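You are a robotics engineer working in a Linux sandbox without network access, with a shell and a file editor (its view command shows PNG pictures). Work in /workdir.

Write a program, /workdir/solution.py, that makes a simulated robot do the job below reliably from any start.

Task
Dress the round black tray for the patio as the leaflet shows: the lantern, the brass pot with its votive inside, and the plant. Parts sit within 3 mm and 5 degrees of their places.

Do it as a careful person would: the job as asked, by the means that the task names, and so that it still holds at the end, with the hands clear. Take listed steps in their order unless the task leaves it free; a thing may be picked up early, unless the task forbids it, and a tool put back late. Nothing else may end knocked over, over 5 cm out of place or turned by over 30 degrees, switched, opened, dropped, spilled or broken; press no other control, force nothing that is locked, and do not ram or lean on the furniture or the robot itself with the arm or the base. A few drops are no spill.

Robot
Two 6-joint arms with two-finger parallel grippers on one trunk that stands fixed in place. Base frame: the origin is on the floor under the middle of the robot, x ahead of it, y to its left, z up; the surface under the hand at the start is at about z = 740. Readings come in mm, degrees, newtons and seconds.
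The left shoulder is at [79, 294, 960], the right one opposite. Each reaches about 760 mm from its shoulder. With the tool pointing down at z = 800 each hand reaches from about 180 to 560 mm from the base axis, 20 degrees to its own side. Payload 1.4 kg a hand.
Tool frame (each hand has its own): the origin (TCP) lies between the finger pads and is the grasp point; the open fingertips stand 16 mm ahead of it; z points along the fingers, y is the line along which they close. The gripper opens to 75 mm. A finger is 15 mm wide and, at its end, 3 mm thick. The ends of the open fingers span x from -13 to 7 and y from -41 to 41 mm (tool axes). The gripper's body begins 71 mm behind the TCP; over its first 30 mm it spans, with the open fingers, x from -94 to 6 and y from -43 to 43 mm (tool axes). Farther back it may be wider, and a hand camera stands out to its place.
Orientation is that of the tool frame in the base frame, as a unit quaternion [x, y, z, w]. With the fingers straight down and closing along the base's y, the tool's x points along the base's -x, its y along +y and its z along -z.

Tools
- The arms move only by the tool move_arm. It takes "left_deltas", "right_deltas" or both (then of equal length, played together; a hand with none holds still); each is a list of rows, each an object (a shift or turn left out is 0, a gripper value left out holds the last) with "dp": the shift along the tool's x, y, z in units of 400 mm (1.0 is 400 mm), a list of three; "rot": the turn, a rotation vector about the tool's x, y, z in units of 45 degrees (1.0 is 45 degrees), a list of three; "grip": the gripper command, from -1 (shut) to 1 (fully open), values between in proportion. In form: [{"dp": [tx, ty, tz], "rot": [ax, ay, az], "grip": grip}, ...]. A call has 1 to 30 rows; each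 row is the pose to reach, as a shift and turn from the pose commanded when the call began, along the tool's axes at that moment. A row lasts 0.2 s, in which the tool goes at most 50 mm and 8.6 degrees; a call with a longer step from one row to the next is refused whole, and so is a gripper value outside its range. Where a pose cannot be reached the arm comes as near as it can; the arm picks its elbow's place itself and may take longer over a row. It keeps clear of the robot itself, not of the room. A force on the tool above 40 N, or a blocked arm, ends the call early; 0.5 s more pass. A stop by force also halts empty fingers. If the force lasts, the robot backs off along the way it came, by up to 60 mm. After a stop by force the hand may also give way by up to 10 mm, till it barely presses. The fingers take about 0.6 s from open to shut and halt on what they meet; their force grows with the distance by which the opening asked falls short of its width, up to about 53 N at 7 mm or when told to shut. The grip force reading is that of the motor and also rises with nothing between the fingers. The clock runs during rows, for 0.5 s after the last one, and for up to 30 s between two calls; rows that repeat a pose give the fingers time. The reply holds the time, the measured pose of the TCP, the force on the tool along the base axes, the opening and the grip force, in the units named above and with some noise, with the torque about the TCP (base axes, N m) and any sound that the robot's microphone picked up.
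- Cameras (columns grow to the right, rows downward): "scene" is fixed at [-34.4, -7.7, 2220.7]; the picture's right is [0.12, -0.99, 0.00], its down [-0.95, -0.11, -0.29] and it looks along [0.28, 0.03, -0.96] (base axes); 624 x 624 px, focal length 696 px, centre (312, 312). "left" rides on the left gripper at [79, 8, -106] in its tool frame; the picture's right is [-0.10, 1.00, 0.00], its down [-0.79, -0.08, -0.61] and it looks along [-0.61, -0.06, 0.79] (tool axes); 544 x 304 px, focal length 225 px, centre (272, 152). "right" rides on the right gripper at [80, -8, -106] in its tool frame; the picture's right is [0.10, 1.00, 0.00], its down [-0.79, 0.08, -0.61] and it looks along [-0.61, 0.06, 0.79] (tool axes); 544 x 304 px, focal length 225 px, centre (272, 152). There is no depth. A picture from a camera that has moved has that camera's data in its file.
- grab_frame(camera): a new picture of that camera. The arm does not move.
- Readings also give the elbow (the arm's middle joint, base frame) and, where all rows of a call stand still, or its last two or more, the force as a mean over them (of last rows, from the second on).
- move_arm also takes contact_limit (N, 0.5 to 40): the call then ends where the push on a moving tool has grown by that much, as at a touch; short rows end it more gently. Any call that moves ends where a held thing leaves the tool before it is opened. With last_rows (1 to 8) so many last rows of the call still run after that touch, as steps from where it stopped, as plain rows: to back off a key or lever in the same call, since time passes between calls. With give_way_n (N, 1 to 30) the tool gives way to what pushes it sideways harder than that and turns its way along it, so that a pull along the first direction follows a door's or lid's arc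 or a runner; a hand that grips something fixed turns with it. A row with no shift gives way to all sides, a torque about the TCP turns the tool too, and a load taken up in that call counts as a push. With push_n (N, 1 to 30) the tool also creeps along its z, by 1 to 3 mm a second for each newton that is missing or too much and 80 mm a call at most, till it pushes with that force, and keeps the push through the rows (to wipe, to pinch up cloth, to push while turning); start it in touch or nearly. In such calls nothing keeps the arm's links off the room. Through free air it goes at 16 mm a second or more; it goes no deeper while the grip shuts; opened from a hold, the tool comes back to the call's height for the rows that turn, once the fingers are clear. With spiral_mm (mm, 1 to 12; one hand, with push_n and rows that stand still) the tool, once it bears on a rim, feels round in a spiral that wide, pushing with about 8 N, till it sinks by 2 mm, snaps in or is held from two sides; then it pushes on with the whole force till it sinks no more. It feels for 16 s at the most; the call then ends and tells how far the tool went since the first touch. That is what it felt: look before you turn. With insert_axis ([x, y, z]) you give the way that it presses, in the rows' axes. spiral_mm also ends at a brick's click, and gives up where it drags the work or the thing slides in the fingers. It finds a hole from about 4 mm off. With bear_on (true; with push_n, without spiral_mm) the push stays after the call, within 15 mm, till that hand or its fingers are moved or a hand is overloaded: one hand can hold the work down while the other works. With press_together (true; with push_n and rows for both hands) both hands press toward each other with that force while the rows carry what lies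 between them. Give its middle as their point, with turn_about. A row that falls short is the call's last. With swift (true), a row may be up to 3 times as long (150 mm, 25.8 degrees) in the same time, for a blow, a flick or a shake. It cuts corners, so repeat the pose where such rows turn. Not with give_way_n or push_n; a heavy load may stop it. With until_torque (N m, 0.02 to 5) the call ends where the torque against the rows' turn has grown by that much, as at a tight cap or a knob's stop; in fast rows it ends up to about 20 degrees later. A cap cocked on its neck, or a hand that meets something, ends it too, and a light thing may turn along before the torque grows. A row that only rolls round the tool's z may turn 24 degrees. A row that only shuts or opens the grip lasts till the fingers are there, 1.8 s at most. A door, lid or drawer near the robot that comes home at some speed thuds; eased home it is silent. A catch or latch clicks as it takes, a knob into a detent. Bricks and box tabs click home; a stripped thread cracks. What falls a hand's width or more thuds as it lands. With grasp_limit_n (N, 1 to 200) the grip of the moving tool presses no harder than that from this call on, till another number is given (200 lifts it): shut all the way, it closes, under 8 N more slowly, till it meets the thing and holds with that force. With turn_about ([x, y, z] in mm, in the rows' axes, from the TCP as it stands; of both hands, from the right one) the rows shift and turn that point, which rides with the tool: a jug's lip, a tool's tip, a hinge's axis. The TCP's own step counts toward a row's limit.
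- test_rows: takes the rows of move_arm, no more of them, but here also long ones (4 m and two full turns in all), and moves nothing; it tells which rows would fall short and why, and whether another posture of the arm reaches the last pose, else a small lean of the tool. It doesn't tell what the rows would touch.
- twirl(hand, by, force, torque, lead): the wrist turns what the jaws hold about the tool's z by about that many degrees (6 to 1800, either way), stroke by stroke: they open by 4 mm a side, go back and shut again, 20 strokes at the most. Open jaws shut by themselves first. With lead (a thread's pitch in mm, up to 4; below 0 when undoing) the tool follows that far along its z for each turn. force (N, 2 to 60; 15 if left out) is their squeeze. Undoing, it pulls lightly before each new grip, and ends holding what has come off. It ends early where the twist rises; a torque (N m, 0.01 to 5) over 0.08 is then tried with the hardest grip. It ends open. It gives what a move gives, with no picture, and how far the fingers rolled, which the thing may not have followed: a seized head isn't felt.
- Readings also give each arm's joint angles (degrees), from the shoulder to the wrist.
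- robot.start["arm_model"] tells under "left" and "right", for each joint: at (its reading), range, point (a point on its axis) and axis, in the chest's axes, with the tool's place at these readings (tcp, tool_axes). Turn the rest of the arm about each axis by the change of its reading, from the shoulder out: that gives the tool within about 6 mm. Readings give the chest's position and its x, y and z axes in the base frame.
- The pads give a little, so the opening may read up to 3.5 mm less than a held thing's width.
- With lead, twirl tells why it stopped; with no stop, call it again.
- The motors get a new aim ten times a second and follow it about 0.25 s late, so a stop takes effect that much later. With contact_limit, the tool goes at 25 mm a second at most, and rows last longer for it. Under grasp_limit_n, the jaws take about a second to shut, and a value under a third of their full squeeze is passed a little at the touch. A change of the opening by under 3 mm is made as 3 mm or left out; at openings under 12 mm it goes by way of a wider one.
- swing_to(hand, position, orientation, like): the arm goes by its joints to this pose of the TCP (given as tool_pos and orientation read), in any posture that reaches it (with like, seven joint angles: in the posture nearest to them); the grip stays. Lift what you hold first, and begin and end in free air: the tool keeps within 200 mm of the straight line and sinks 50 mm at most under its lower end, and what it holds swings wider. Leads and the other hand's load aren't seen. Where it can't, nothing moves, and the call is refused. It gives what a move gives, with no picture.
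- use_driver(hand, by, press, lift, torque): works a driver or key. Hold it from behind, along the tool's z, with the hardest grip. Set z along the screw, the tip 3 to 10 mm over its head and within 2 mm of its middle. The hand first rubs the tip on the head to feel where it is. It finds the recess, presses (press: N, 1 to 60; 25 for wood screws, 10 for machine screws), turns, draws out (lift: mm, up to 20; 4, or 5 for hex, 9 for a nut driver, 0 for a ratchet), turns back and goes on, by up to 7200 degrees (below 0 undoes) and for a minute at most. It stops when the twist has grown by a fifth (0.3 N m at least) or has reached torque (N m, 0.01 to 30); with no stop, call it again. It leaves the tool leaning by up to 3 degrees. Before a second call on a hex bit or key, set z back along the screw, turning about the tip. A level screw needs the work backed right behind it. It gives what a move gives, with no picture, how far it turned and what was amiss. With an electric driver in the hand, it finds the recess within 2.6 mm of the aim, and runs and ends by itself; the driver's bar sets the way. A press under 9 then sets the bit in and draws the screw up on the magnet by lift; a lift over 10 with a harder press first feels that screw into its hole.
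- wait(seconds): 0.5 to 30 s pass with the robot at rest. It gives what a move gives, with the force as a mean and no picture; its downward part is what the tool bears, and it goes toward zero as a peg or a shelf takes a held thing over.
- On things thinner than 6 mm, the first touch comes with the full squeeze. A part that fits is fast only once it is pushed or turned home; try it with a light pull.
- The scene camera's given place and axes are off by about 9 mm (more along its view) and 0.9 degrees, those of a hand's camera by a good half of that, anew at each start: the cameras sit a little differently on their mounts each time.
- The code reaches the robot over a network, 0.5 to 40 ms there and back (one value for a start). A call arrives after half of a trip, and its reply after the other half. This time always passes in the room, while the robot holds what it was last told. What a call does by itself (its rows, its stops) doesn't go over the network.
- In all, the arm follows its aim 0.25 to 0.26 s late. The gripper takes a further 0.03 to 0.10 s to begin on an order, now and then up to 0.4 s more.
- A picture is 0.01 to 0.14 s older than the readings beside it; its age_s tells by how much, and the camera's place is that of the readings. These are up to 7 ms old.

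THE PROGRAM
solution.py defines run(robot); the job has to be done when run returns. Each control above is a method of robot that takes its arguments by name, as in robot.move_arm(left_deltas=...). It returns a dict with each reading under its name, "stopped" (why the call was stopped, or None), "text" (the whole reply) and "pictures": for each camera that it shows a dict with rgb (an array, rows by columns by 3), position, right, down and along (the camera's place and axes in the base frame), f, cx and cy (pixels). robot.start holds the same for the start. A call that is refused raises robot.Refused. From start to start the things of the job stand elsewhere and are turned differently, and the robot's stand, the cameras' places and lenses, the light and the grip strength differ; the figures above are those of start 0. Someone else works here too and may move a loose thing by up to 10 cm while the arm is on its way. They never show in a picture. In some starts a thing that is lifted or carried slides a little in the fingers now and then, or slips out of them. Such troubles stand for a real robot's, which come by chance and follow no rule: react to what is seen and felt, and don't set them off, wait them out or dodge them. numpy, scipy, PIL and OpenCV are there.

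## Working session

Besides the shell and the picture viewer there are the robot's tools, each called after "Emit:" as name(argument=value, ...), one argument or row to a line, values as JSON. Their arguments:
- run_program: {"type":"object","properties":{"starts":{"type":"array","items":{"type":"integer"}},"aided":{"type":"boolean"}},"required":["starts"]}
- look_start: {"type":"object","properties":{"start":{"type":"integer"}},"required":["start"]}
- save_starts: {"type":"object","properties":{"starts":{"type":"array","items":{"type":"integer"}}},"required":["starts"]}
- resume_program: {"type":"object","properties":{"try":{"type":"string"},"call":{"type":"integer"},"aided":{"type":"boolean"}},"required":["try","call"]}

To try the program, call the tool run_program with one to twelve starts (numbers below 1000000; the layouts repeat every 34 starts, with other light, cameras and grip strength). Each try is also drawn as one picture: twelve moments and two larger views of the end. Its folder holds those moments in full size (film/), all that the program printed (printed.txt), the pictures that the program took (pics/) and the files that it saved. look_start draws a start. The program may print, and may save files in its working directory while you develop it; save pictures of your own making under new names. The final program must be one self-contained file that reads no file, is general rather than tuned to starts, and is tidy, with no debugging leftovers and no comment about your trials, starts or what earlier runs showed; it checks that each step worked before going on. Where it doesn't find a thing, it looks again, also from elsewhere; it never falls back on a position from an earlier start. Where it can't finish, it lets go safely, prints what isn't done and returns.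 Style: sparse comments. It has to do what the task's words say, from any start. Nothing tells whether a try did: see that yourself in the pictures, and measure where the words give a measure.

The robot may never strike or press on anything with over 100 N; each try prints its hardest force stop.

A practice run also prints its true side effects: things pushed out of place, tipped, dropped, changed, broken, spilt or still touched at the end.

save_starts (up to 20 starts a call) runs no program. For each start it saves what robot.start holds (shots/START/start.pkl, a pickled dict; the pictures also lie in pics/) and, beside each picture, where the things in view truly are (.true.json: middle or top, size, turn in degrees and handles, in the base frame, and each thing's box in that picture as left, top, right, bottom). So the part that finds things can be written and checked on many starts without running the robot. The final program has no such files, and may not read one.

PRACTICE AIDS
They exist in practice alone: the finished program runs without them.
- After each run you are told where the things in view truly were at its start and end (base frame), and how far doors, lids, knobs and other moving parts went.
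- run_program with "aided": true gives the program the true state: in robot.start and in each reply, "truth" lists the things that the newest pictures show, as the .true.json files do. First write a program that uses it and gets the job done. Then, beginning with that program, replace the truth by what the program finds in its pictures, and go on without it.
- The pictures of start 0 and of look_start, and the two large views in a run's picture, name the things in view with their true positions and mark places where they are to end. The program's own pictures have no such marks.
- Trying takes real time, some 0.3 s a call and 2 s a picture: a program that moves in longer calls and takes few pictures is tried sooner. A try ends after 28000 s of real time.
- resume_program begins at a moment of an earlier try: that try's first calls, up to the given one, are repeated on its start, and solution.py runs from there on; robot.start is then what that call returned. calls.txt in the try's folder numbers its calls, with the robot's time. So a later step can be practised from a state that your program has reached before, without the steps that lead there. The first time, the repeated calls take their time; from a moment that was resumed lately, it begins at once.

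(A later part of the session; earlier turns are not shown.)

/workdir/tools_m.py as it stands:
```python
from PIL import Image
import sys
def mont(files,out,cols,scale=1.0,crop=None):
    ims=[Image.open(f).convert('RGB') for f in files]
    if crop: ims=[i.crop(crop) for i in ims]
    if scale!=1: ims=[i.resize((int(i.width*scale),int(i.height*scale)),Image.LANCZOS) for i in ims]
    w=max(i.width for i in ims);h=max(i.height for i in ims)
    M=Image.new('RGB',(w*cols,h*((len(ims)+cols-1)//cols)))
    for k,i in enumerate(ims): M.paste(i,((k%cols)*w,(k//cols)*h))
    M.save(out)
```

View /workdir/pics/m0.png

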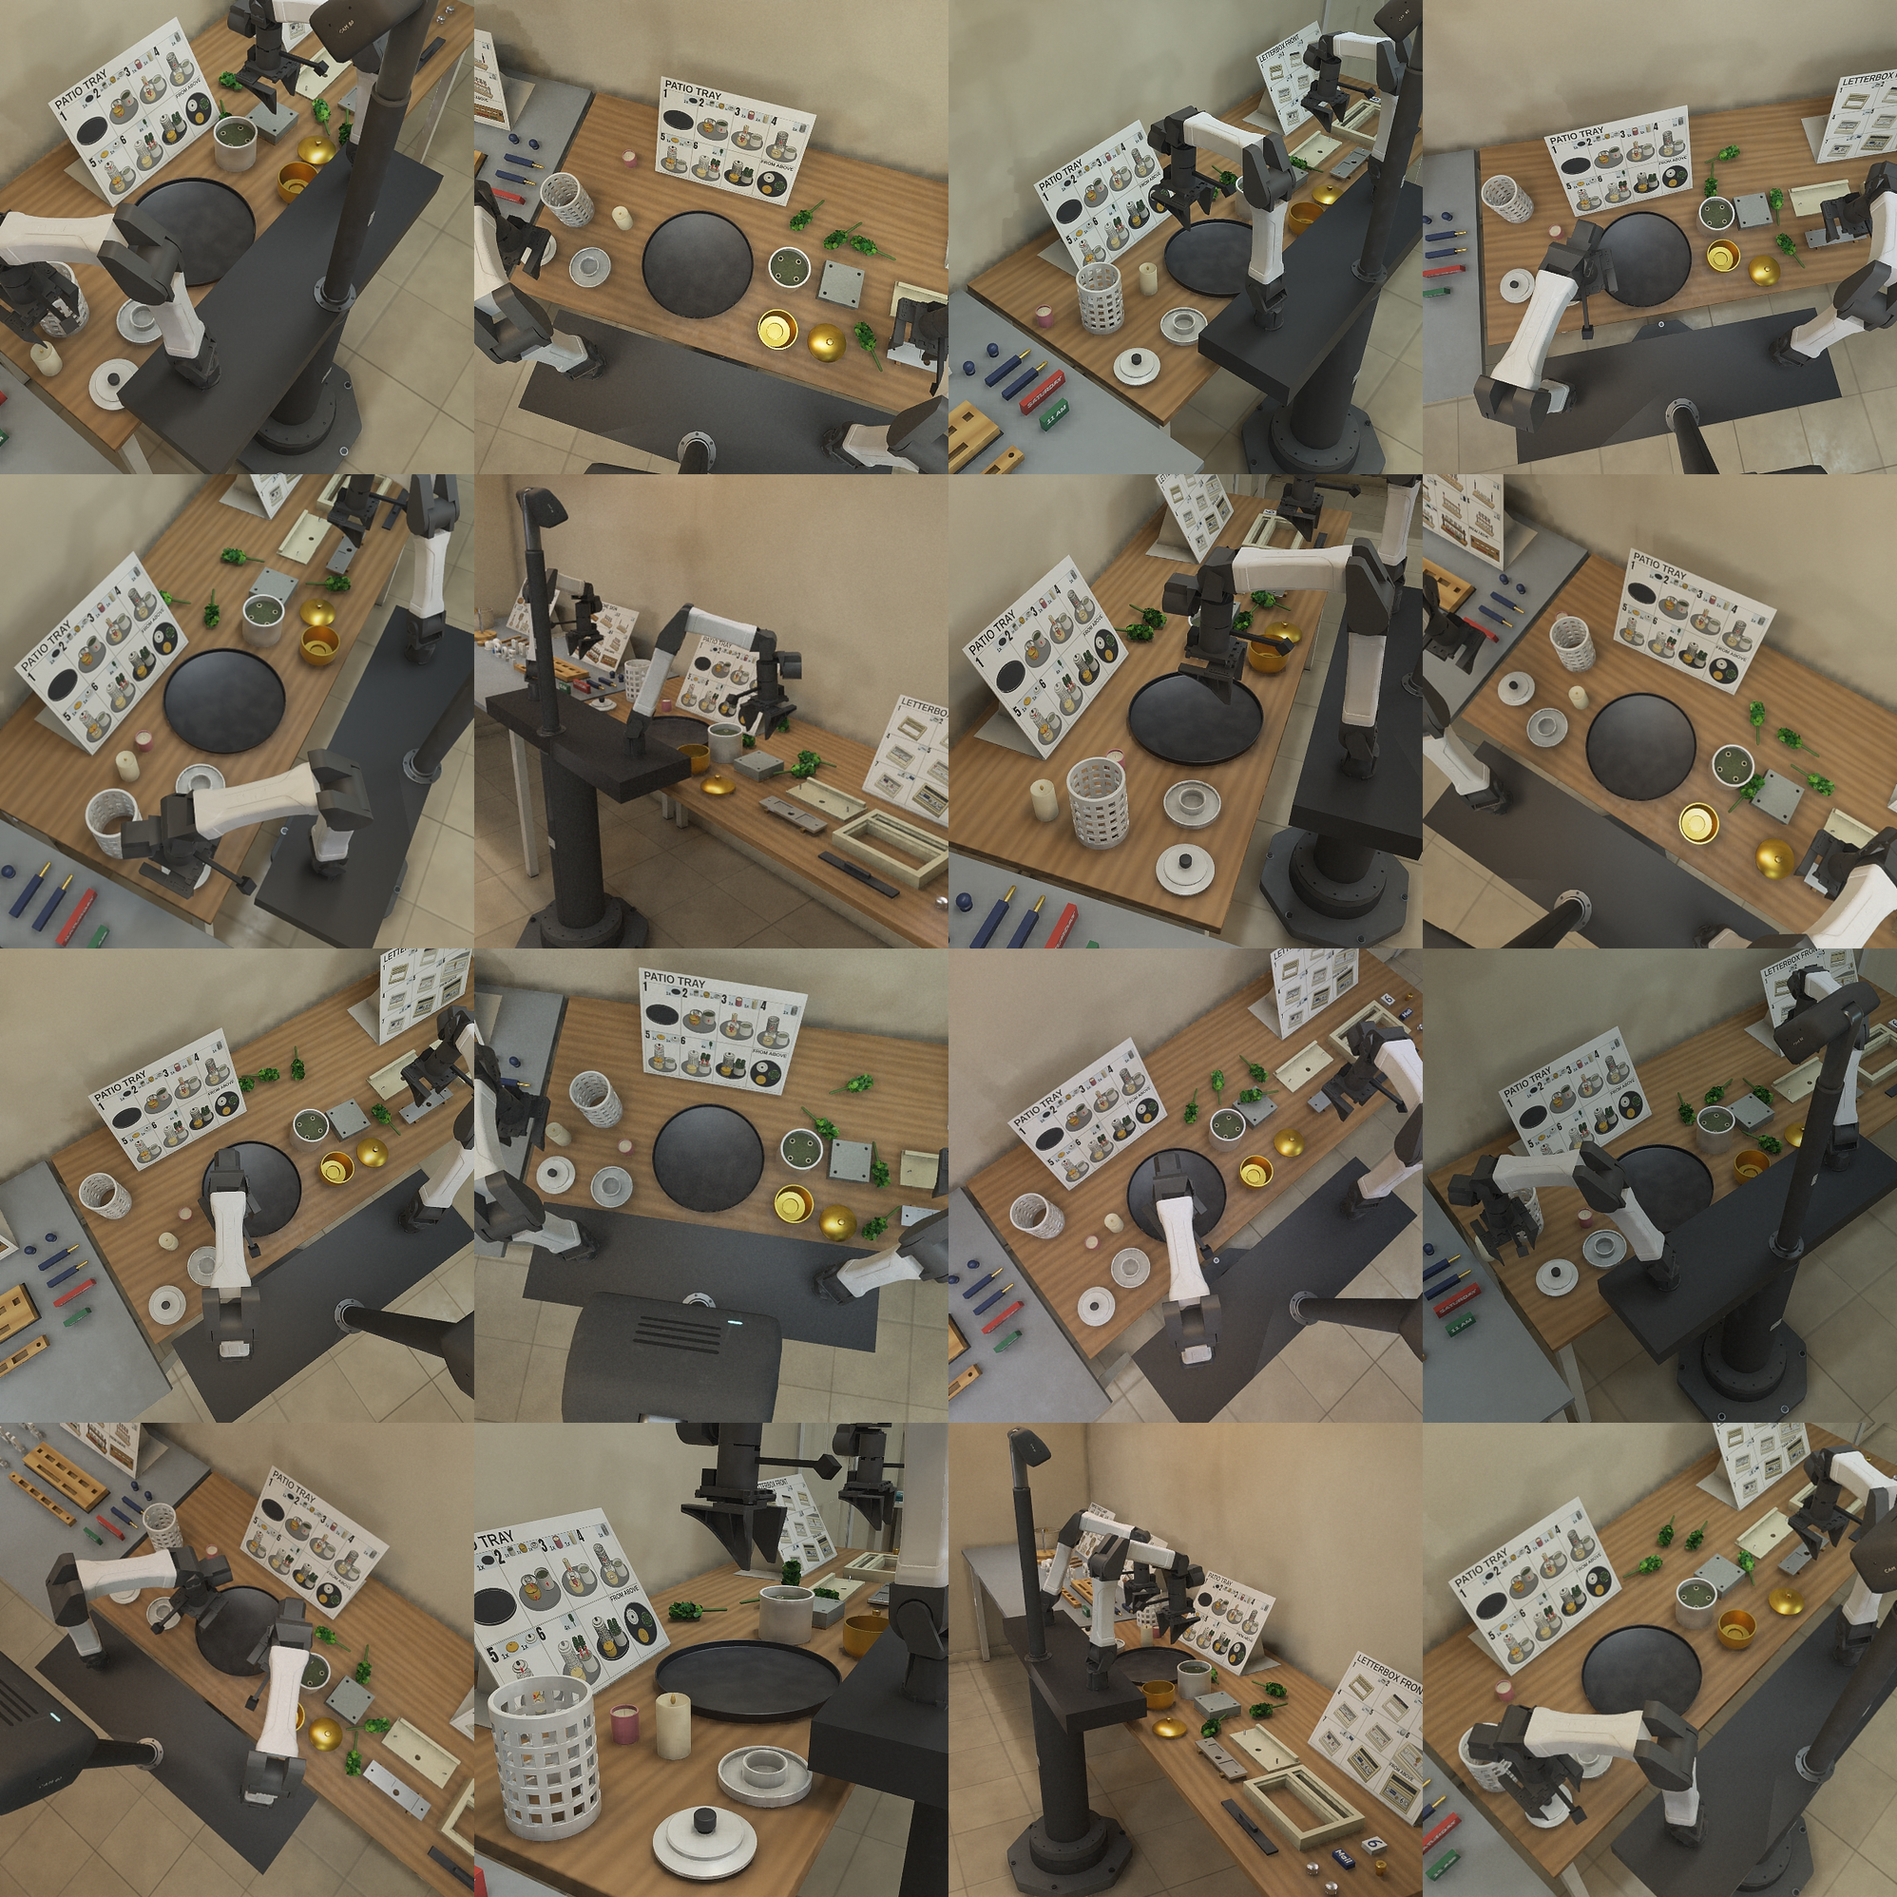

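View /workdir/pics/m1.png

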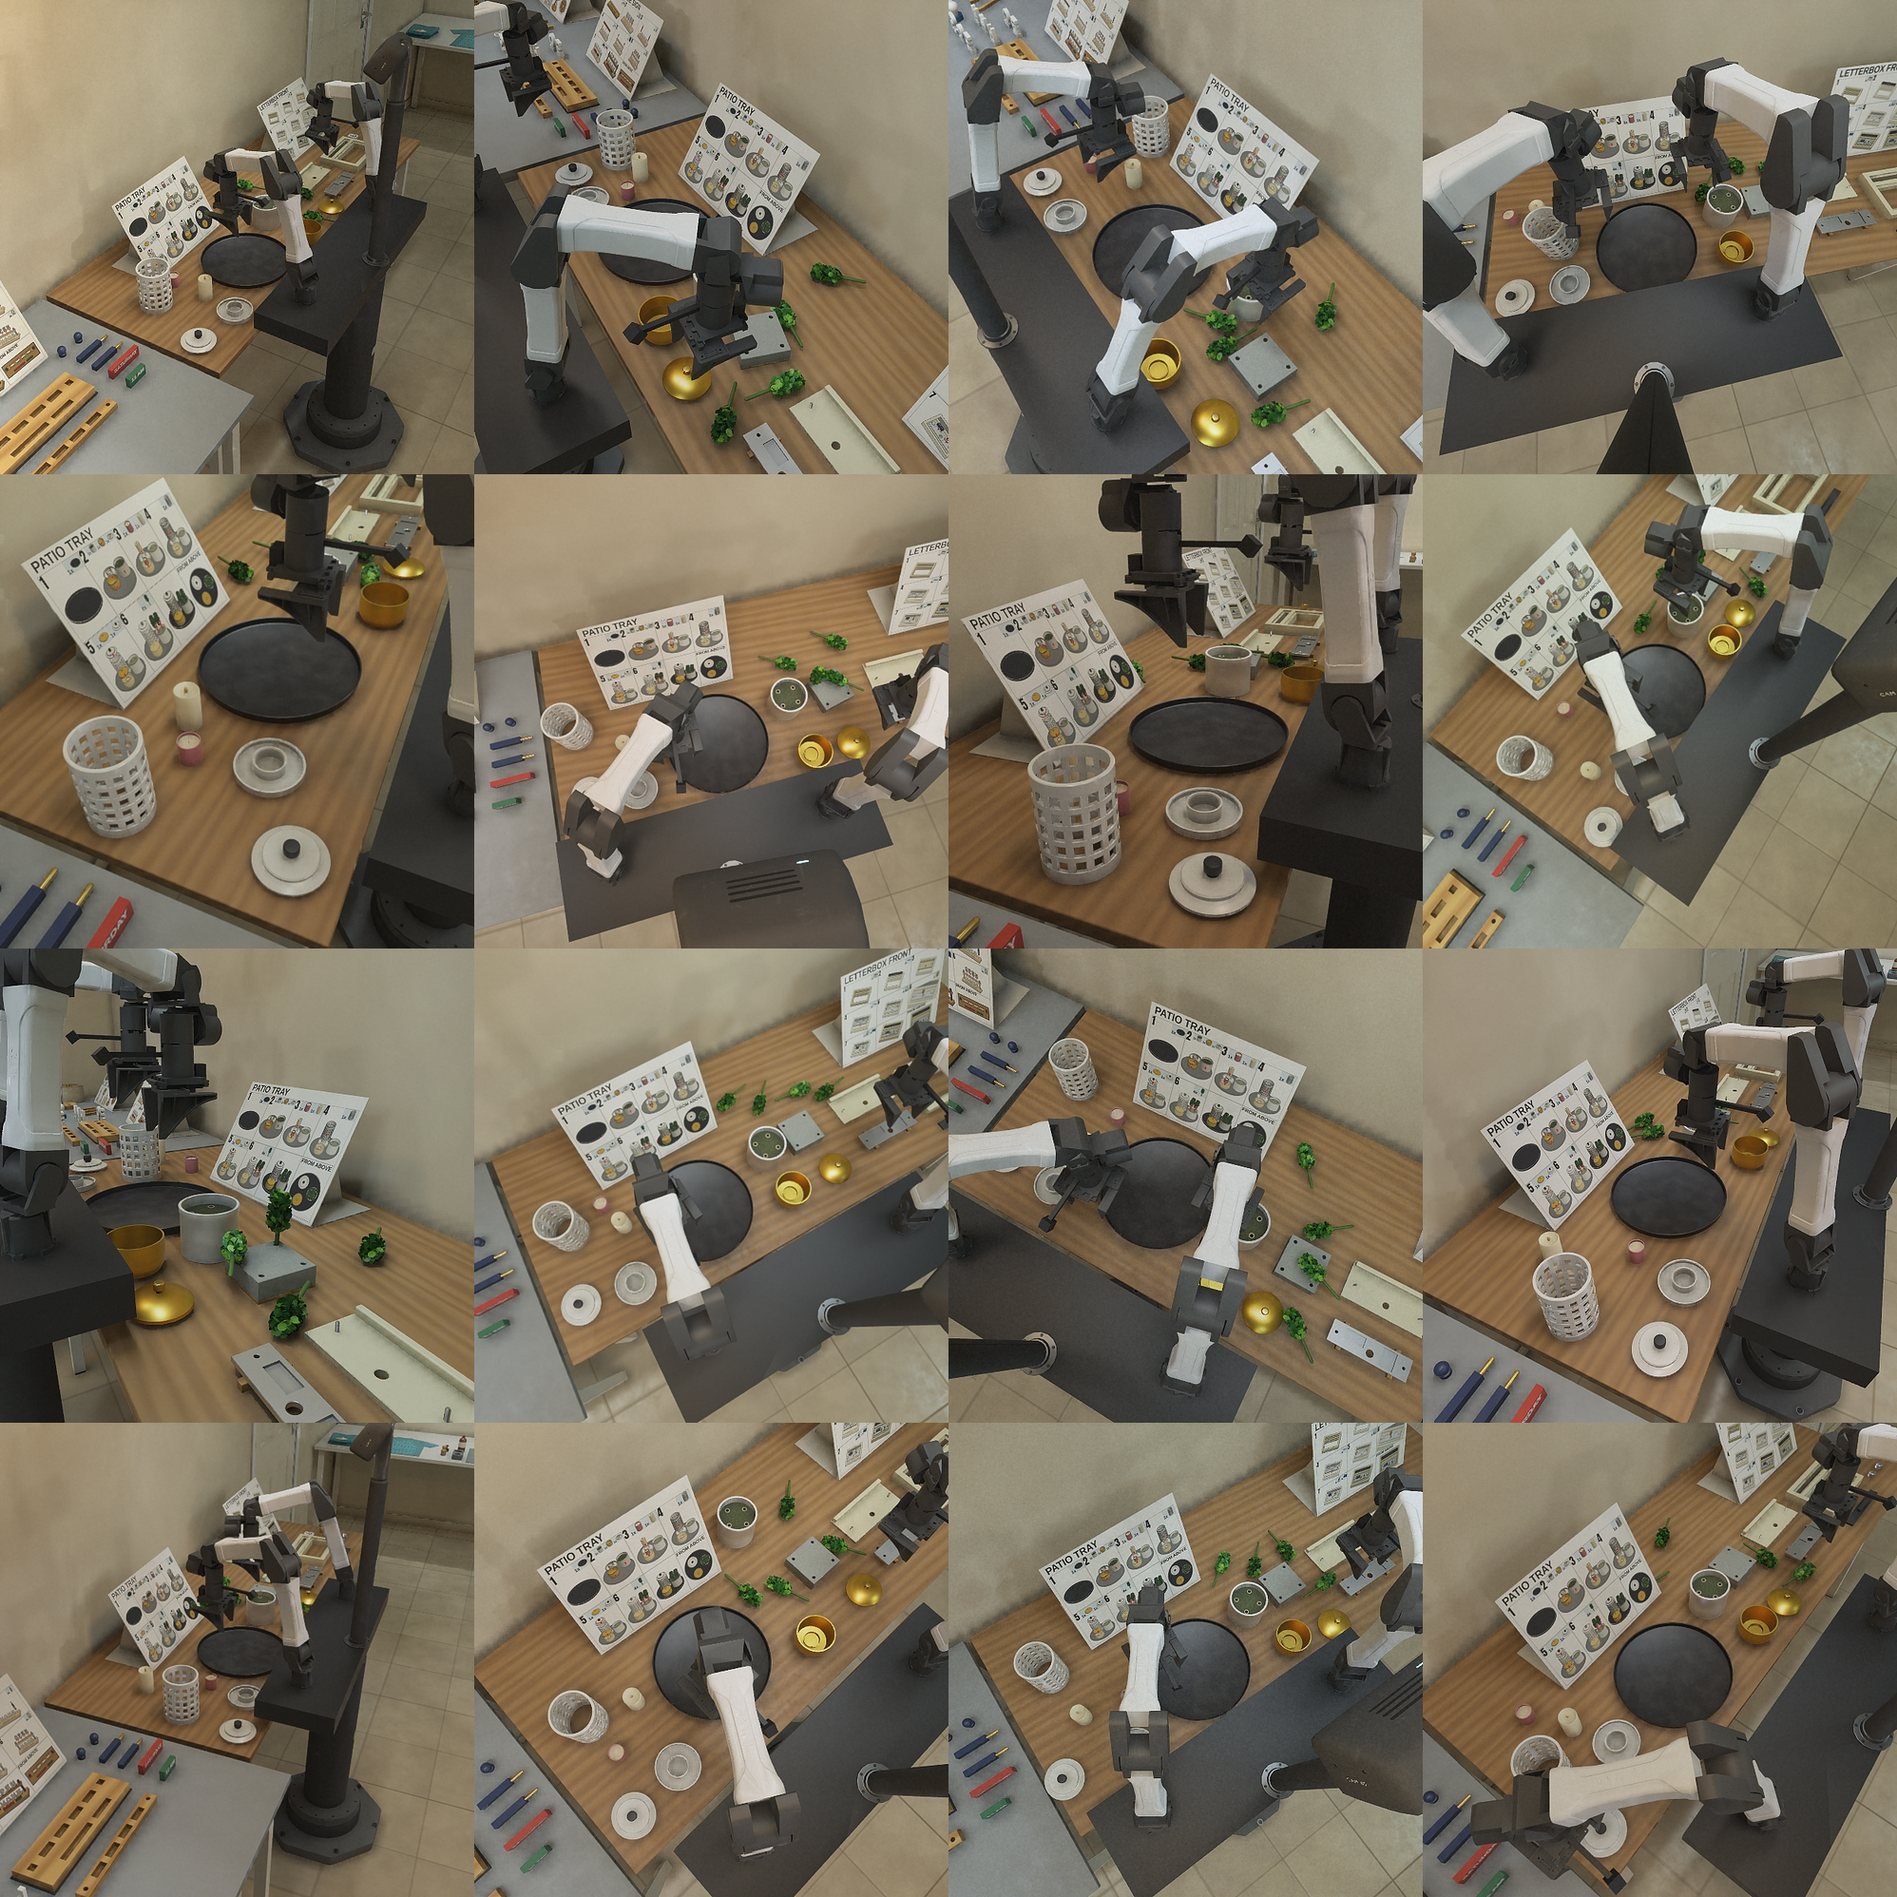

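```bash
cd /workdir; cat > t1.py <<'E'
import json,pickle,numpy as np
from scipy.spatial.transform import Rotation as Ro
np.set_printoptions(precision=2,suppress=True,linewidth=200)
for i in range(0,40,2):
    s=pickle.load(open(f'shots/{i}/start.pkl','rb'))
    o=f'{i} '
    for h in ['left','right']:
        p=s['pictures'][h];R=Ro.from_quat(s[h+'_orientation']).as_matrix();t=np.array(s[h+'_tool_pos'])
        o+=f"{t.round()} cam{(R.T@(p['position']-t)).round(1)} {R.T@p['along']} f{p['f']} {p['rgb'].shape[:2]} | "
    print(o,s['chest position'])
E
python3 t1.py; pip list 2>/dev/null | head -40; which gcc g++ cc
```

```text
0 [342. 201. 954.] cam[  78.8    7.8 -105.7] [-0.61 -0.06  0.79] f224.7 (304, 544) | [317. -99. 956.] cam[  78.6   -7.9 -106.3] [-0.61  0.06  0.79] f224.7 (304, 544) |  [0.1, 0.0, 960.2]
2 [318. 103. 955.] cam[  79.     7.8 -105.8] [-0.61 -0.06  0.79] f224.7 (304, 544) | [ 324. -224.  989.] cam[  78.5   -7.7 -106.4] [-0.61  0.06  0.79] f224.7 (304, 544) |  [-0.2, 0.0, 960.2]
4 [274.  33. 981.] cam[  79.2    8.6 -105.8] [-0.61 -0.06  0.79] f224.7 (304, 544) | [ 319. -232.  979.] cam[  79.3   -6.2 -106.2] [-0.61  0.06  0.79] f224.7 (304, 544) |  [0.1, 0.1, 960.1]
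6 [284. 429. 978.] cam[  79.4    8.8 -105.5] [-0.61 -0.06  0.79] f224.7 (304, 544) | [ 308. -302.  976.] cam[  79.4   -6.7 -106.2] [-0.61  0.06  0.79] f224.7 (304, 544) |  [-0.0, -0.0, 959.8]
8 [ 302.  257. 1018.] cam[  79.7    8.5 -106.2] [-0.61 -0.06  0.79] f224.7 (304, 544) | [ 291. -409.  978.] cam[  79.9   -6.8 -106.4] [-0.61  0.06  0.79] f224.7 (304, 544) |  [0.1, 0.0, 960.0]
10 [268. 452. 954.] cam[  78.9    8.3 -105.8] [-0.61 -0.06  0.79] f224.7 (304, 544) | [ 316. -534.  957.] cam[  78.3   -7.  -106.4] [-0.61  0.06  0.79] f224.7 (304, 544) |  [-0.0, -0.1, 960.1]
12 [324. 295. 988.] cam[  80.2    7.6 -105.4] [-0.61 -0.06  0.79] f224.7 (304, 544) | [ 295. -403.  990.] cam[  81.2   -8.5 -105.8] [-0.61  0.06  0.79] f224.7 (304, 544) |  [0.0, -0.1, 960.0]
14 [311. 122. 955.] cam[  80.     8.4 -105.5] [-0.61 -0.06  0.79] f224.7 (304, 544) | [ 312. -543.  958.] cam[  80.3   -7.4 -106.5] [-0.61  0.06  0.79] f224.7 (304, 544) |  [-0.1, -0.0, 960.0]
16 [313. 120. 981.] cam[  79.     7.8 -106. ] [-0.61 -0.06  0.79] f224.7 (304, 544) | [ 264. -457.  977.] cam[  78.2   -6.7 -106.3] [-0.61  0.06  0.79] f224.7 (304, 544) |  [0.0, 0.1, 959.9]
18 [307. 129. 955.] cam[  78.5    7.9 -103.6] [-0.61 -0.06  0.79] f224.7 (304, 544) | [ 301. -142. 1021.] cam[  80.8   -7.4 -106.3] [-0.61  0.06  0.79] f224.7 (304, 544) |  [-0.1, -0.0, 960.1]
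20 [322.  88. 956.] cam[  78.8    8.2 -105.5] [-0.61 -0.06  0.79] f224.7 (304, 544) | [ 320. -233.  954.] cam[  78.2   -7.  -106.7] [-0.61  0.06  0.79] f224.7 (304, 544) |  [-0.2, -0.0, 960.0]
22 [352. 181. 954.] cam[  79.1    8.  -105.6] [-0.61 -0.06  0.79] f224.7 (304, 544) | [ 350. -488.  955.] cam[  78.7   -7.2 -106.5] [-0.61  0.06  0.79] f224.7 (304, 544) |  [0.0, -0.0, 960.1]
24 [326. 226. 954.] cam[  80.1    8.5 -105.6] [-0.61 -0.06  0.79] f224.7 (304, 544) | [ 399. -301.  950.] cam[  80.7   -6.8 -106.4] [-0.61  0.06  0.79] f224.7 (304, 544) |  [-0.0, 0.2, 959.8]
26 [318. 110. 954.] cam[  79.4    8.2 -105.9] [-0.61 -0.06  0.79] f224.7 (304, 544) | [ 312. -541.  956.] cam[  78.8   -7.1 -106.5] [-0.61  0.06  0.79] f224.7 (304, 544) |  [0.1, -0.1, 960.1]
28 [ 325.  231. 1012.] cam[  79.5    8.2 -105.6] [-0.61 -0.06  0.79] f224.7 (304, 544) | [ 278. -440.  977.] cam[  79.9   -7.1 -106.4] [-0.61  0.06  0.79] f224.7 (304, 544) |  [-0.0, -0.0, 960.1]
30 [ 304.  133. 1006.] cam[  79.5    8.4 -106. ] [-0.61 -0.06  0.79] f224.7 (304, 544) | [ 296. -152.  980.] cam[  79.5   -6.7 -106.5] [-0.61  0.06  0.79] f224.7 (304, 544) |  [0.2, 0.0, 960.1]
32 [268.  51. 955.] cam[  79.7    8.5 -105.6] [-0.61 -0.06  0.79] f224.7 (304, 544) | [ 376. -210.  954.] cam[  80.2   -6.5 -106.3] [-0.61  0.06  0.79] f224.7 (304, 544) |  [0.0, -0.1, 959.8]
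34 [343. 203. 955.] cam[  79.4    6.9 -105.6] [-0.61 -0.06  0.79] f224.7 (304, 544) | [ 355. -170.  954.] cam[  79.4   -9.  -106.8] [-0.61  0.06  0.79] f224.7 (304, 544) |  [0.2, -0.0, 960.1]
36 [321.  90. 956.] cam[  80.7    7.3 -104.3] [-0.61 -0.06  0.79] f224.7 (304, 544) | [ 244. -485. 1012.] cam[  79.4   -9.4 -106.1] [-0.61  0.06  0.79] f224.7 (304, 544) |  [0.0, -0.1, 960.1]
38 [266.  72. 980.] cam[  79.     8.7 -105.7] [-0.61 -0.06  0.79] f224.7 (304, 544) | [ 227. -498.  977.] cam[  79.2   -6.5 -106.7] [-0.61  0.06  0.79] f224.7 (304, 544) |  [0.0, 0.1, 960.0]which: no gcc in (/usr/local/sbin:/usr/local/bin:/usr/sbin:/usr/bin:/sbin:/bin)
which: no g++ in (/usr/local/sbin:/usr/local/bin:/usr/sbin:/usr/bin:/sbin:/bin)
which: no cc in (/usr/local/sbin:/usr/local/bin:/usr/sbin:/usr/bin:/sbin:/bin)
```

View /workdir/runs/003_start2/pics/000_scene.png

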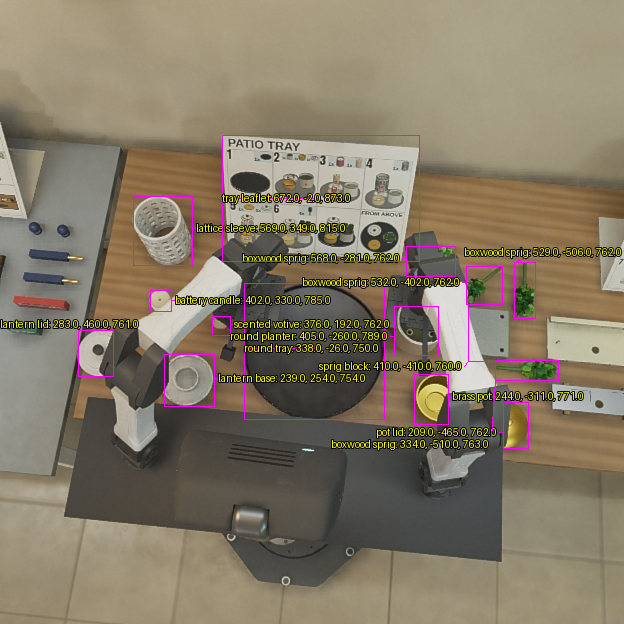

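```bash
mkdir -p /workdir/dev; cd /workdir; cat > dev/base.py <<'E'
import pickle, time
import numpy as np
from scipy.spatial.transform import Rotation as Ro
np.set_printoptions(precision=2,suppress=True,linewidth=200)
def rv(v): return Ro.from_rotvec(v).as_matrix()
def logr(R): return Ro.from_matrix(R).as_rotvec()
DOWN=np.diag([-1.,1,-1])
def ori(yaw=0,pitch=0,roll=0):
    # yaw about base z; pitch: tool tips outward; roll about tool z (turn seen from above, ccw)
    d=np.radians
    return rv([0,0,d(yaw)])@rv([0,-d(pitch),0])@rv([0,0,d(roll)])@DOWN
class Kin:
    def __init__(s,m,chest):
        k=[0,1,3,4,5,6]
        s.q0=np.radians(np.array(m['at'])[k]); s.lim=np.radians(np.array(m['range'])[k])
        s.pt=np.array(m['point'])[k]+chest; ax=np.array(m['axis'])[k]; s.ax=ax/np.linalg.norm(ax,axis=1)[:,None]
        s.p0=np.array(m['tcp'])+chest; s.R0=Ro.from_matrix(np.array(m['tool_axes']).T).as_matrix()
    def fk(s,q):
        R=np.eye(3);t=np.zeros(3);P=[];A=[]
        for i in range(6):
            P.append(R@s.pt[i]+t);A.append(R@s.ax[i])
            Q=rv(s.ax[i]*(q[i]-s.q0[i])); t=t+R@(s.pt[i]-Q@s.pt[i]);R=R@Q
        return R@s.p0+t,R@s.R0,np.array(P),np.array(A)
    def ik(s,p,R,q=None):
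        q=(s.q0 if q is None else q).copy()
        for _ in range(60):
            p1,R1,P,A=s.fk(q); e=np.r_[p-p1,200*logr(R@R1.T)]
            if np.abs(e).max()<0.02: break
            J=np.r_[np.cross(A,p1-P).T,200*A.T]
            d=np.linalg.solve(J.T@J+25*np.eye(6),J.T@e); d*=min(1,0.4/np.abs(d).max())
            q=np.clip(q+d,s.lim[:,0],s.lim[:,1])
        return q,np.linalg.norm(e)
class Bot:
    def __init__(s,robot):
        s.r=robot;s.last=robot.start;s.log=[('start',{},robot.start)]
        s.cmd={h:s.pose(h) for h in('left','right')}
    def pose(s,h): return np.array(s.last[h+'_tool_pos']),Ro.from_quat(s.last[h+'_orientation']).as_matrix()
    def call(s,n,**k):
        r=getattr(s.r,n)(**k); s.log.append((n,dict(k,cmd=dict(s.cmd)),r))
        if 'left_tool_pos' in r: s.last=r
        return r
    def go(s,h,p,R=None,grip=None,step=35,astep=7,hold=0,**k):
        p=np.array(p,float)
        while True:
            p0,R0=s.cmd[h]; R=R0 if R is None else R
            dp=R0.T@(p-p0);w=logr(R0.T@R)
            n=max(1,int(np.ceil(max(np.linalg.norm(dp)/step,np.degrees(np.linalg.norm(w))/astep))))
            m=min(n,30-hold);rows=[]
            for i in list(range(1,m+1))+[m]*hold:
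                row={'dp':(dp*i/n/400).tolist(),'rot':(np.degrees(w)*i/n/45).tolist()}
                if grip is not None: row['grip']=grip
                rows.append(row)
            s.cmd[h]=(p0+R0@dp*m/n,R0@rv(w*m/n))
            r=s.call('move_arm',**{h+'_deltas':rows},**k)
            if m==n or r['stopped']: break
        a,b=s.pose(h)
        print(h,'to',p,'err',a-p,np.degrees(logr(b@R.T)),'F',r[h+'_contact_force'],'q',r[h+'_joint angles'],r['stopped'],list(r['pictures']))
        return r
    def save(s): pickle.dump(s.log,open('log.pkl','wb'))
E
cat > solution.py <<'E'
import sys,os,time
sys.path.insert(0,'/workdir/dev')
from base import *
def run(robot):
    print(os.getcwd(),[a for a in dir(robot) if a[0]!='_'])
    b=Bot(robot)
    t=time.time()
    r=b.go('left',[300,420,1000],ori(20)); print(r['text']); print(r.keys(),time.time()-t)
    t=time.time();r=b.call('grab_frame',camera='left'); print(r['text'],r.keys(),time.time()-t)
    t=time.time();r=b.call('wait',seconds=1); print(r['text'],time.time()-t)
    for p,R in [([400,-100,960],ori(20,10)),([480,-80,900],ori(10,15)),([530,-100,850],ori(0,20)),([540,-100,830],ori(0,15)),([480,50,900],ori(20,15))]:
        t=time.time()
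        b.go('right',p,R);print(time.time()-t)
        b.call('grab_frame',camera='right')
    r=b.call('test_rows',right_deltas=[{'dp':[0,0,1.0]}]);print(r)
    b.save()
E
```

```text
(no output)
```

Emit:
run_program(
  starts=[0],
  aided=true,
)

```text
start 0: the program ran to its end; ended at 9 s after 14 calls; force stops 0; side effects: none; picture: runs/004_start0/film.png
truly, at the start (base frame, mm): round tray middle [345.0, 45.0, 750.0], turned -90.0 degrees; lantern base middle [237.0, 296.0, 754.0], turned -89.0 degrees; battery candle middle [556.0, 369.0, 785.0], turned -37.0 degrees; lattice sleeve middle [396.0, 442.0, 815.0], turned -142.0 degrees; lantern lid middle [202.0, 462.0, 761.0], turned -90.0 degrees; brass pot middle [224.0, -193.0, 771.0], turned 2.0 degrees; scented votive middle [368.0, 277.0, 762.0], turned 28.0 degrees; pot lid middle [239.0, -432.0, 762.0], turned -163.0 degrees; round planter middle [368.0, -211.0, 789.0], turned -21.0 degrees; boxwood sprig middle [594.0, -375.0, 763.0], turned 6.0 degrees; boxwood sprig middle [574.0, -221.0, 762.0], turned 127.0 degrees; boxwood sprig middle [203.0, -292.0, 762.0], turned 39.0 degrees; boxwood sprig middle [528.0, -315.0, 763.0], turned -135.0 degrees; sprig block middle [410.0, -360.0, 760.0], turned -90.0 degrees; tray leaflet middle [675.0, 59.0, 873.0], turned -91.0 degrees
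truly, at the end (base frame, mm): round tray middle [345.0, 45.0, 750.0], turned -90.0 degrees; lantern base middle [237.0, 296.0, 754.0], turned -89.0 degrees; battery candle middle [556.0, 369.0, 785.0], turned -37.0 degrees; lattice sleeve middle [396.0, 442.0, 815.0], turned -142.0 degrees; lantern lid middle [202.0, 462.0, 761.0], turned -90.0 degrees; brass pot middle [224.0, -193.0, 771.0], turned 2.0 degrees; scented votive middle [368.0, 277.0, 762.0], turned 28.0 degrees; pot lid middle [239.0, -432.0, 762.0], turned -163.0 degrees; round planter middle [368.0, -211.0, 789.0], turned -21.0 degrees; boxwood sprig middle [594.0, -375.0, 763.0], turned 6.0 degrees; boxwood sprig middle [574.0, -221.0, 762.0], turned 127.0 degrees; boxwood sprig middle [203.0, -292.0, 762.0], turned 39.0 degrees; boxwood sprig middle [528.0, -315.0, 763.0], turned -135.0 degrees; tray leaflet middle [675.0, 59.0, 873.0], turned -91.0 degrees; day plate middle [385.0, 670.0, 758.0], turned -90.0 degrees; time plate middle [320.0, 695.0, 758.0], turned -90.0 degrees
t hand would fall short': "row 1 (row 1: the arm can't take that pose from this posture; short by 310.0 mm and 0.0 degrees; no clear posture reaches the last pose from here)", 'truth': [{'name': 'round tray', 'centre': [345.0, 45.0, 750.0], 'size': [322.0, 322.0, 21.0], 'yaw': -90.0, 'tilt': 0, 'foot_top_z': [740.0, 761.0]}, {'name': 'lantern base', 'centre': [237.0, 296.0, 754.0], 'size': [119.0, 119.0, 28.0], 'yaw': -89.0, 'tilt': 0, 'foot_top_z': [740.0, 768.0]}, {'name': 'battery candle', 'centre': [556.0, 369.0, 785.0], 'size': [46.0, 46.0, 90.0], 'yaw': -37.0, 'tilt': 0, 'foot_top_z': [740.0, 830.0]}, {'name': 'lattice sleeve', 'centre': [396.0, 442.0, 815.0], 'size': [108.0, 108.0, 150.0], 'yaw': -142.0, 'tilt':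 0, 'foot_top_z': [740.0, 890.0]}, {'name': 'lantern lid', 'centre': [202.0, 462.0, 761.0], 'size': [110.0, 110.0, 43.0], 'yaw': -90.0, 'tilt': 0, 'foot_top_z': [740.0, 783.0]}, {'name': 'brass pot', 'centre': [224.0, -193.0, 771.0], 'size': [106.0, 106.0, 62.0], 'yaw': 2.0, 'tilt': 0, 'foot_top_z': [740.0, 802.0]}, {'name': 'scented votive', 'centre': [368.0, 277.0, 762.0], 'size': [40.0, 40.0, 44.0], 'yaw': 28.0, 'tilt': 0, 'foot_top_z': [740.0, 784.0]}, {'name': 'pot lid', 'centre': [239.0, -432.0, 762.0], 'size': [105.0, 105.0, 45.0], 'yaw': -163.0, 'tilt': 0, 'foot_top_z': [740.0, 785.0]}, {'name': 'round planter', 'centre': [368.0, -211.0, 789.0], 'size': [112.0, 112.0, 98.0], 'yaw': -21.0, 'tilt': 0, 'foot_top_z': [740.0, 838.0]}, {'name': 'boxwood sprig', 'centre': [594.0, -375.0, 763.0], 'size': [45.0, 45.0, 138.0], 'yaw': 6.0, 'tilt': 90, 'foot_top_z': [733.0, 792.0]}, {'name': 'boxwood sprig', 'centre': [574.0, -221.0, 762.0], 'size': [45.0, 45.0, 138.0], 'yaw': 127.0, 'tilt': 90, 'foot_top_z': [740.0, 785.0]}, {'name': 'boxwood sprig', 'centre': [203.0, -292.0, 762.0], 'size': [45.0, 45.0, 138.0], 'yaw': 39.0, 'tilt': 90, 'foot_top_z': [740.0, 785.0]}, {'name': 'boxwood sprig', 'centre': [528.0, -315.0, 763.0], 'size': [45.0, 45.0, 138.0], 'yaw': -135.0, 'tilt': 90, 'foot_top_z': [737.0, 788.0]}, {'name': 'tray leaflet', 'centre': [675.0, 59.0, 873.0], 'size': [420.0, 193.0, 265.0], 'yaw': -91.0, 'tilt': 0, 'foot_top_z': [740.0, 1005.0]}, {'name': 'day plate', 'centre': [385.0, 670.0, 758.0], 'size': [120.0, 16.0, 36.0], 'yaw': -90.0, 'tilt': 0, 'foot_top_z': [740.0, 776.0]}, {'name': 'time plate', 'centre': [320.0, 695.0, 758.0], 'size': [70.0, 16.0, 36.0], 'yaw': -90.0, 'tilt': 0, 'foot_top_z': [740.0, 776.0]}], 'pictures': {}}
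```

```bash
cd /workdir/runs/004_start0; ls . pics film; cut -c1-400 printed.txt | head -90; cat calls.txt | cut -c1-200
```

```text
.:
calls.txt
film
film.png
log.pkl
pics
printed.txt
solution.py

film:
00_0s.png
01_0s.png
02_0s.png
03_6s.png
04_6s.png
05_6s.png
06_6s.png
07_6s.png
08_6s.png
09_9s.png
10_9s.png
11_9s.png

pics:
000_left.json
000_left.png
000_right.json
000_right.png
000_scene.json
000_scene.png
002_left.json
002_left.png
005_right.json
005_right.png
008_right.json
008_right.png
010_right.json
010_right.png
012_right.json
012_right.png
014_right.json
014_right.png
/workdir/runs/004_start0 ['Refused', 'start']
left to [ 300.  420. 1000.] err [ 0.1 -0.6 -2.2] [ 1.15 -0.61  1.2 ] F [-5.8, -4.0, -3.9] q [-25.2, 7.8, 0.0, 92.0, 79.1, 90.8, -4.1] None []
time_s: 2.0
left_tool_pos: [300.1, 419.4, 997.8]
left_orientation: [-0.184, 0.983, 0.009, 0.007]
left_contact_force: [-5.8, -4.0, -3.9]
left_ft_torque: [0.11, -0.09, 0.1]
left_width: 75.0
left_grasp_force: 0.1
left_joint angles: [-25.2, 7.8, 0.0, 92.0, 79.1, 90.8, -4.1]
left_elbow: [109.9, 324.0, 1222.0]
right_tool_pos: [316.8, -98.4, 955.6]
right_orientation: [-0.008, 1.0, 0.011, 0.0]
right_contact_force: [0.2, -0.7, 0.3]
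right_ft_torque: [0.02, 0.02, -0.01]
right_width: 75.0
right_grasp_force: 0.1
right_joint angles: [33.4, 19.3, 0.0, 87.5, 72.5, 88.9, 32.6]
right_elbow: [149.9, -241.0, 1208.9]
left joints allow a turn about the tool's z of: [120.0, -130.0]
chest position: [0.1, 0.0, 960.2]
chest axes: [[1.0, 0.0, 0.0], [0.0, 1.0, 0.0], [0.0, 0.0, 1.0]]
dict_keys(['stopped', 'text', 'time_s', 'left_tool_pos', 'left_orientation', 'left_contact_force', 'left_ft_torque', 'left_width', 'left_grasp_force', 'left_joint angles', 'left_elbow', 'right_tool_pos', 'right_orientation', 'right_contact_force', 'right_ft_torque', 'right_width', 'right_grasp_force', 'right_joint angles', 'right_elbow', "left joints allow a turn about the tool's z of", 'chest pos
taken dict_keys(['stopped', 'text', 'taken', 'truth', 'pictures']) 0.9424350261688232
time_s: 3.5
left_tool_pos: [298.0, 419.2, 998.4]
left_orientation: [-0.177, 0.984, 0.008, 0.003]
left_contact_force: [-4.6, -4.1, -3.6]
left_mean force: [-5.83, -3.74, -4.34]
left_ft_torque: [0.14, -0.02, 0.1]
left_width: 75.0
left_grasp_force: 0.1
left_joint angles: [-25.3, 7.8, 0.0, 92.0, 79.6, 90.8, -4.9]
left_elbow: [110.9, 324.1, 1222.1]
right_tool_pos: [316.8, -98.4, 955.6]
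right_orientation: [-0.008, 1.0, 0.011, 0.0]
right_contact_force: [0.1, -0.2, 0.6]
right_mean force: [0.05, -0.08, -0.1]
right_ft_torque: [-0.01, 0.01, -0.02]
right_width: 75.0
right_grasp_force: 0.1
right_joint angles: [33.4, 19.3, 0.0, 87.5, 72.5, 88.9, 32.6]
right_elbow: [149.9, -241.0, 1208.9]
chest position: [0.1, 0.0, 960.2]
chest axes: [[1.0, 0.0, 0.0], [0.0, 1.0, 0.0], [0.0, 0.0, 1.0]] 1.8431565761566162
right to [ 400. -100.  960.] err [-12.1   1.1   1.8] [ 0.64  1.51 -1.21] F [-9.5, -4.5, -3.5] q [30.5, 26.5, 0.0, 75.0, 69.6, 90.7, 11.7] None []
1.7356164455413818
right to [480. -80. 900.] err [-12.2  -0.6   1.7] [0.14 1.62 1.96] F [-10.4, -5.8, -2.1] q [27.9, 42.5, 0.0, 63.3, 61.2, 93.2, 15.7] None []
1.6387739181518555
right to [ 530. -100.  850.] err [-13.   -0.9   4. ] [-0.11  2.05  1.96] F [-11.1, -4.2, -0.2] q [24.0, 48.9, 0.0, 63.3, 51.1, 96.8, 21.1] None []
1.895284652709961
right to [ 540. -100.  830.] err [7.7 3.  7.8] [ 0.25 -3.06  0.73] F [-12.2, -5.1, -0.7] q [23.0, 58.8, 0.0, 48.7, 55.6, 96.7, 21.4] None []
1.6002068519592285
right to [480.  50. 900.] err [ 21.2 -51.4 -19. ] [ 0.37 -1.49 -7.6 ] F [-7.3, -4.8, -1.2] q [34.3, 68.2, 0.0, 20.4, 76.1, 96.1, 21.0] None []
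2.180405855178833
{'stopped': None, 'text': "right hand would fall short: row 1 (row 1: the arm can't take that pose from this posture; short by 310.0 mm and 0.0 degrees; no clear posture reaches the last pose from here)", 'right hand would fall short': "row 1 (row 1: the arm can't take that pose from this posture; short by 310.0 mm and 0.0 degrees; no clear posture reaches the last pose from here)", 'truth': [{'na
1 2.0 s move_arm
2 2.0 s grab_frame
3 3.5 s wait
4 4.8 s move_arm
5 4.8 s grab_frame
6 5.9 s move_arm
7 5.9 s grab_frame
8 7.0 s move_arm
9 7.1 s grab_frame
10 7.8 s move_arm
11 7.8 s grab_frame
12 9.3 s move_arm
13 9.3 s grab_frame
14 9.3 s test_rows
```

```bash
cd /workdir; python3 -c "
from tools_m import *
mont([f'runs/004_start0/pics/{n}.png' for n in ['002_left','005_right','008_right','010_right','012_right','014_right']],'pics/m0.png',2,1.7)
"
```

```text
(no output)
```

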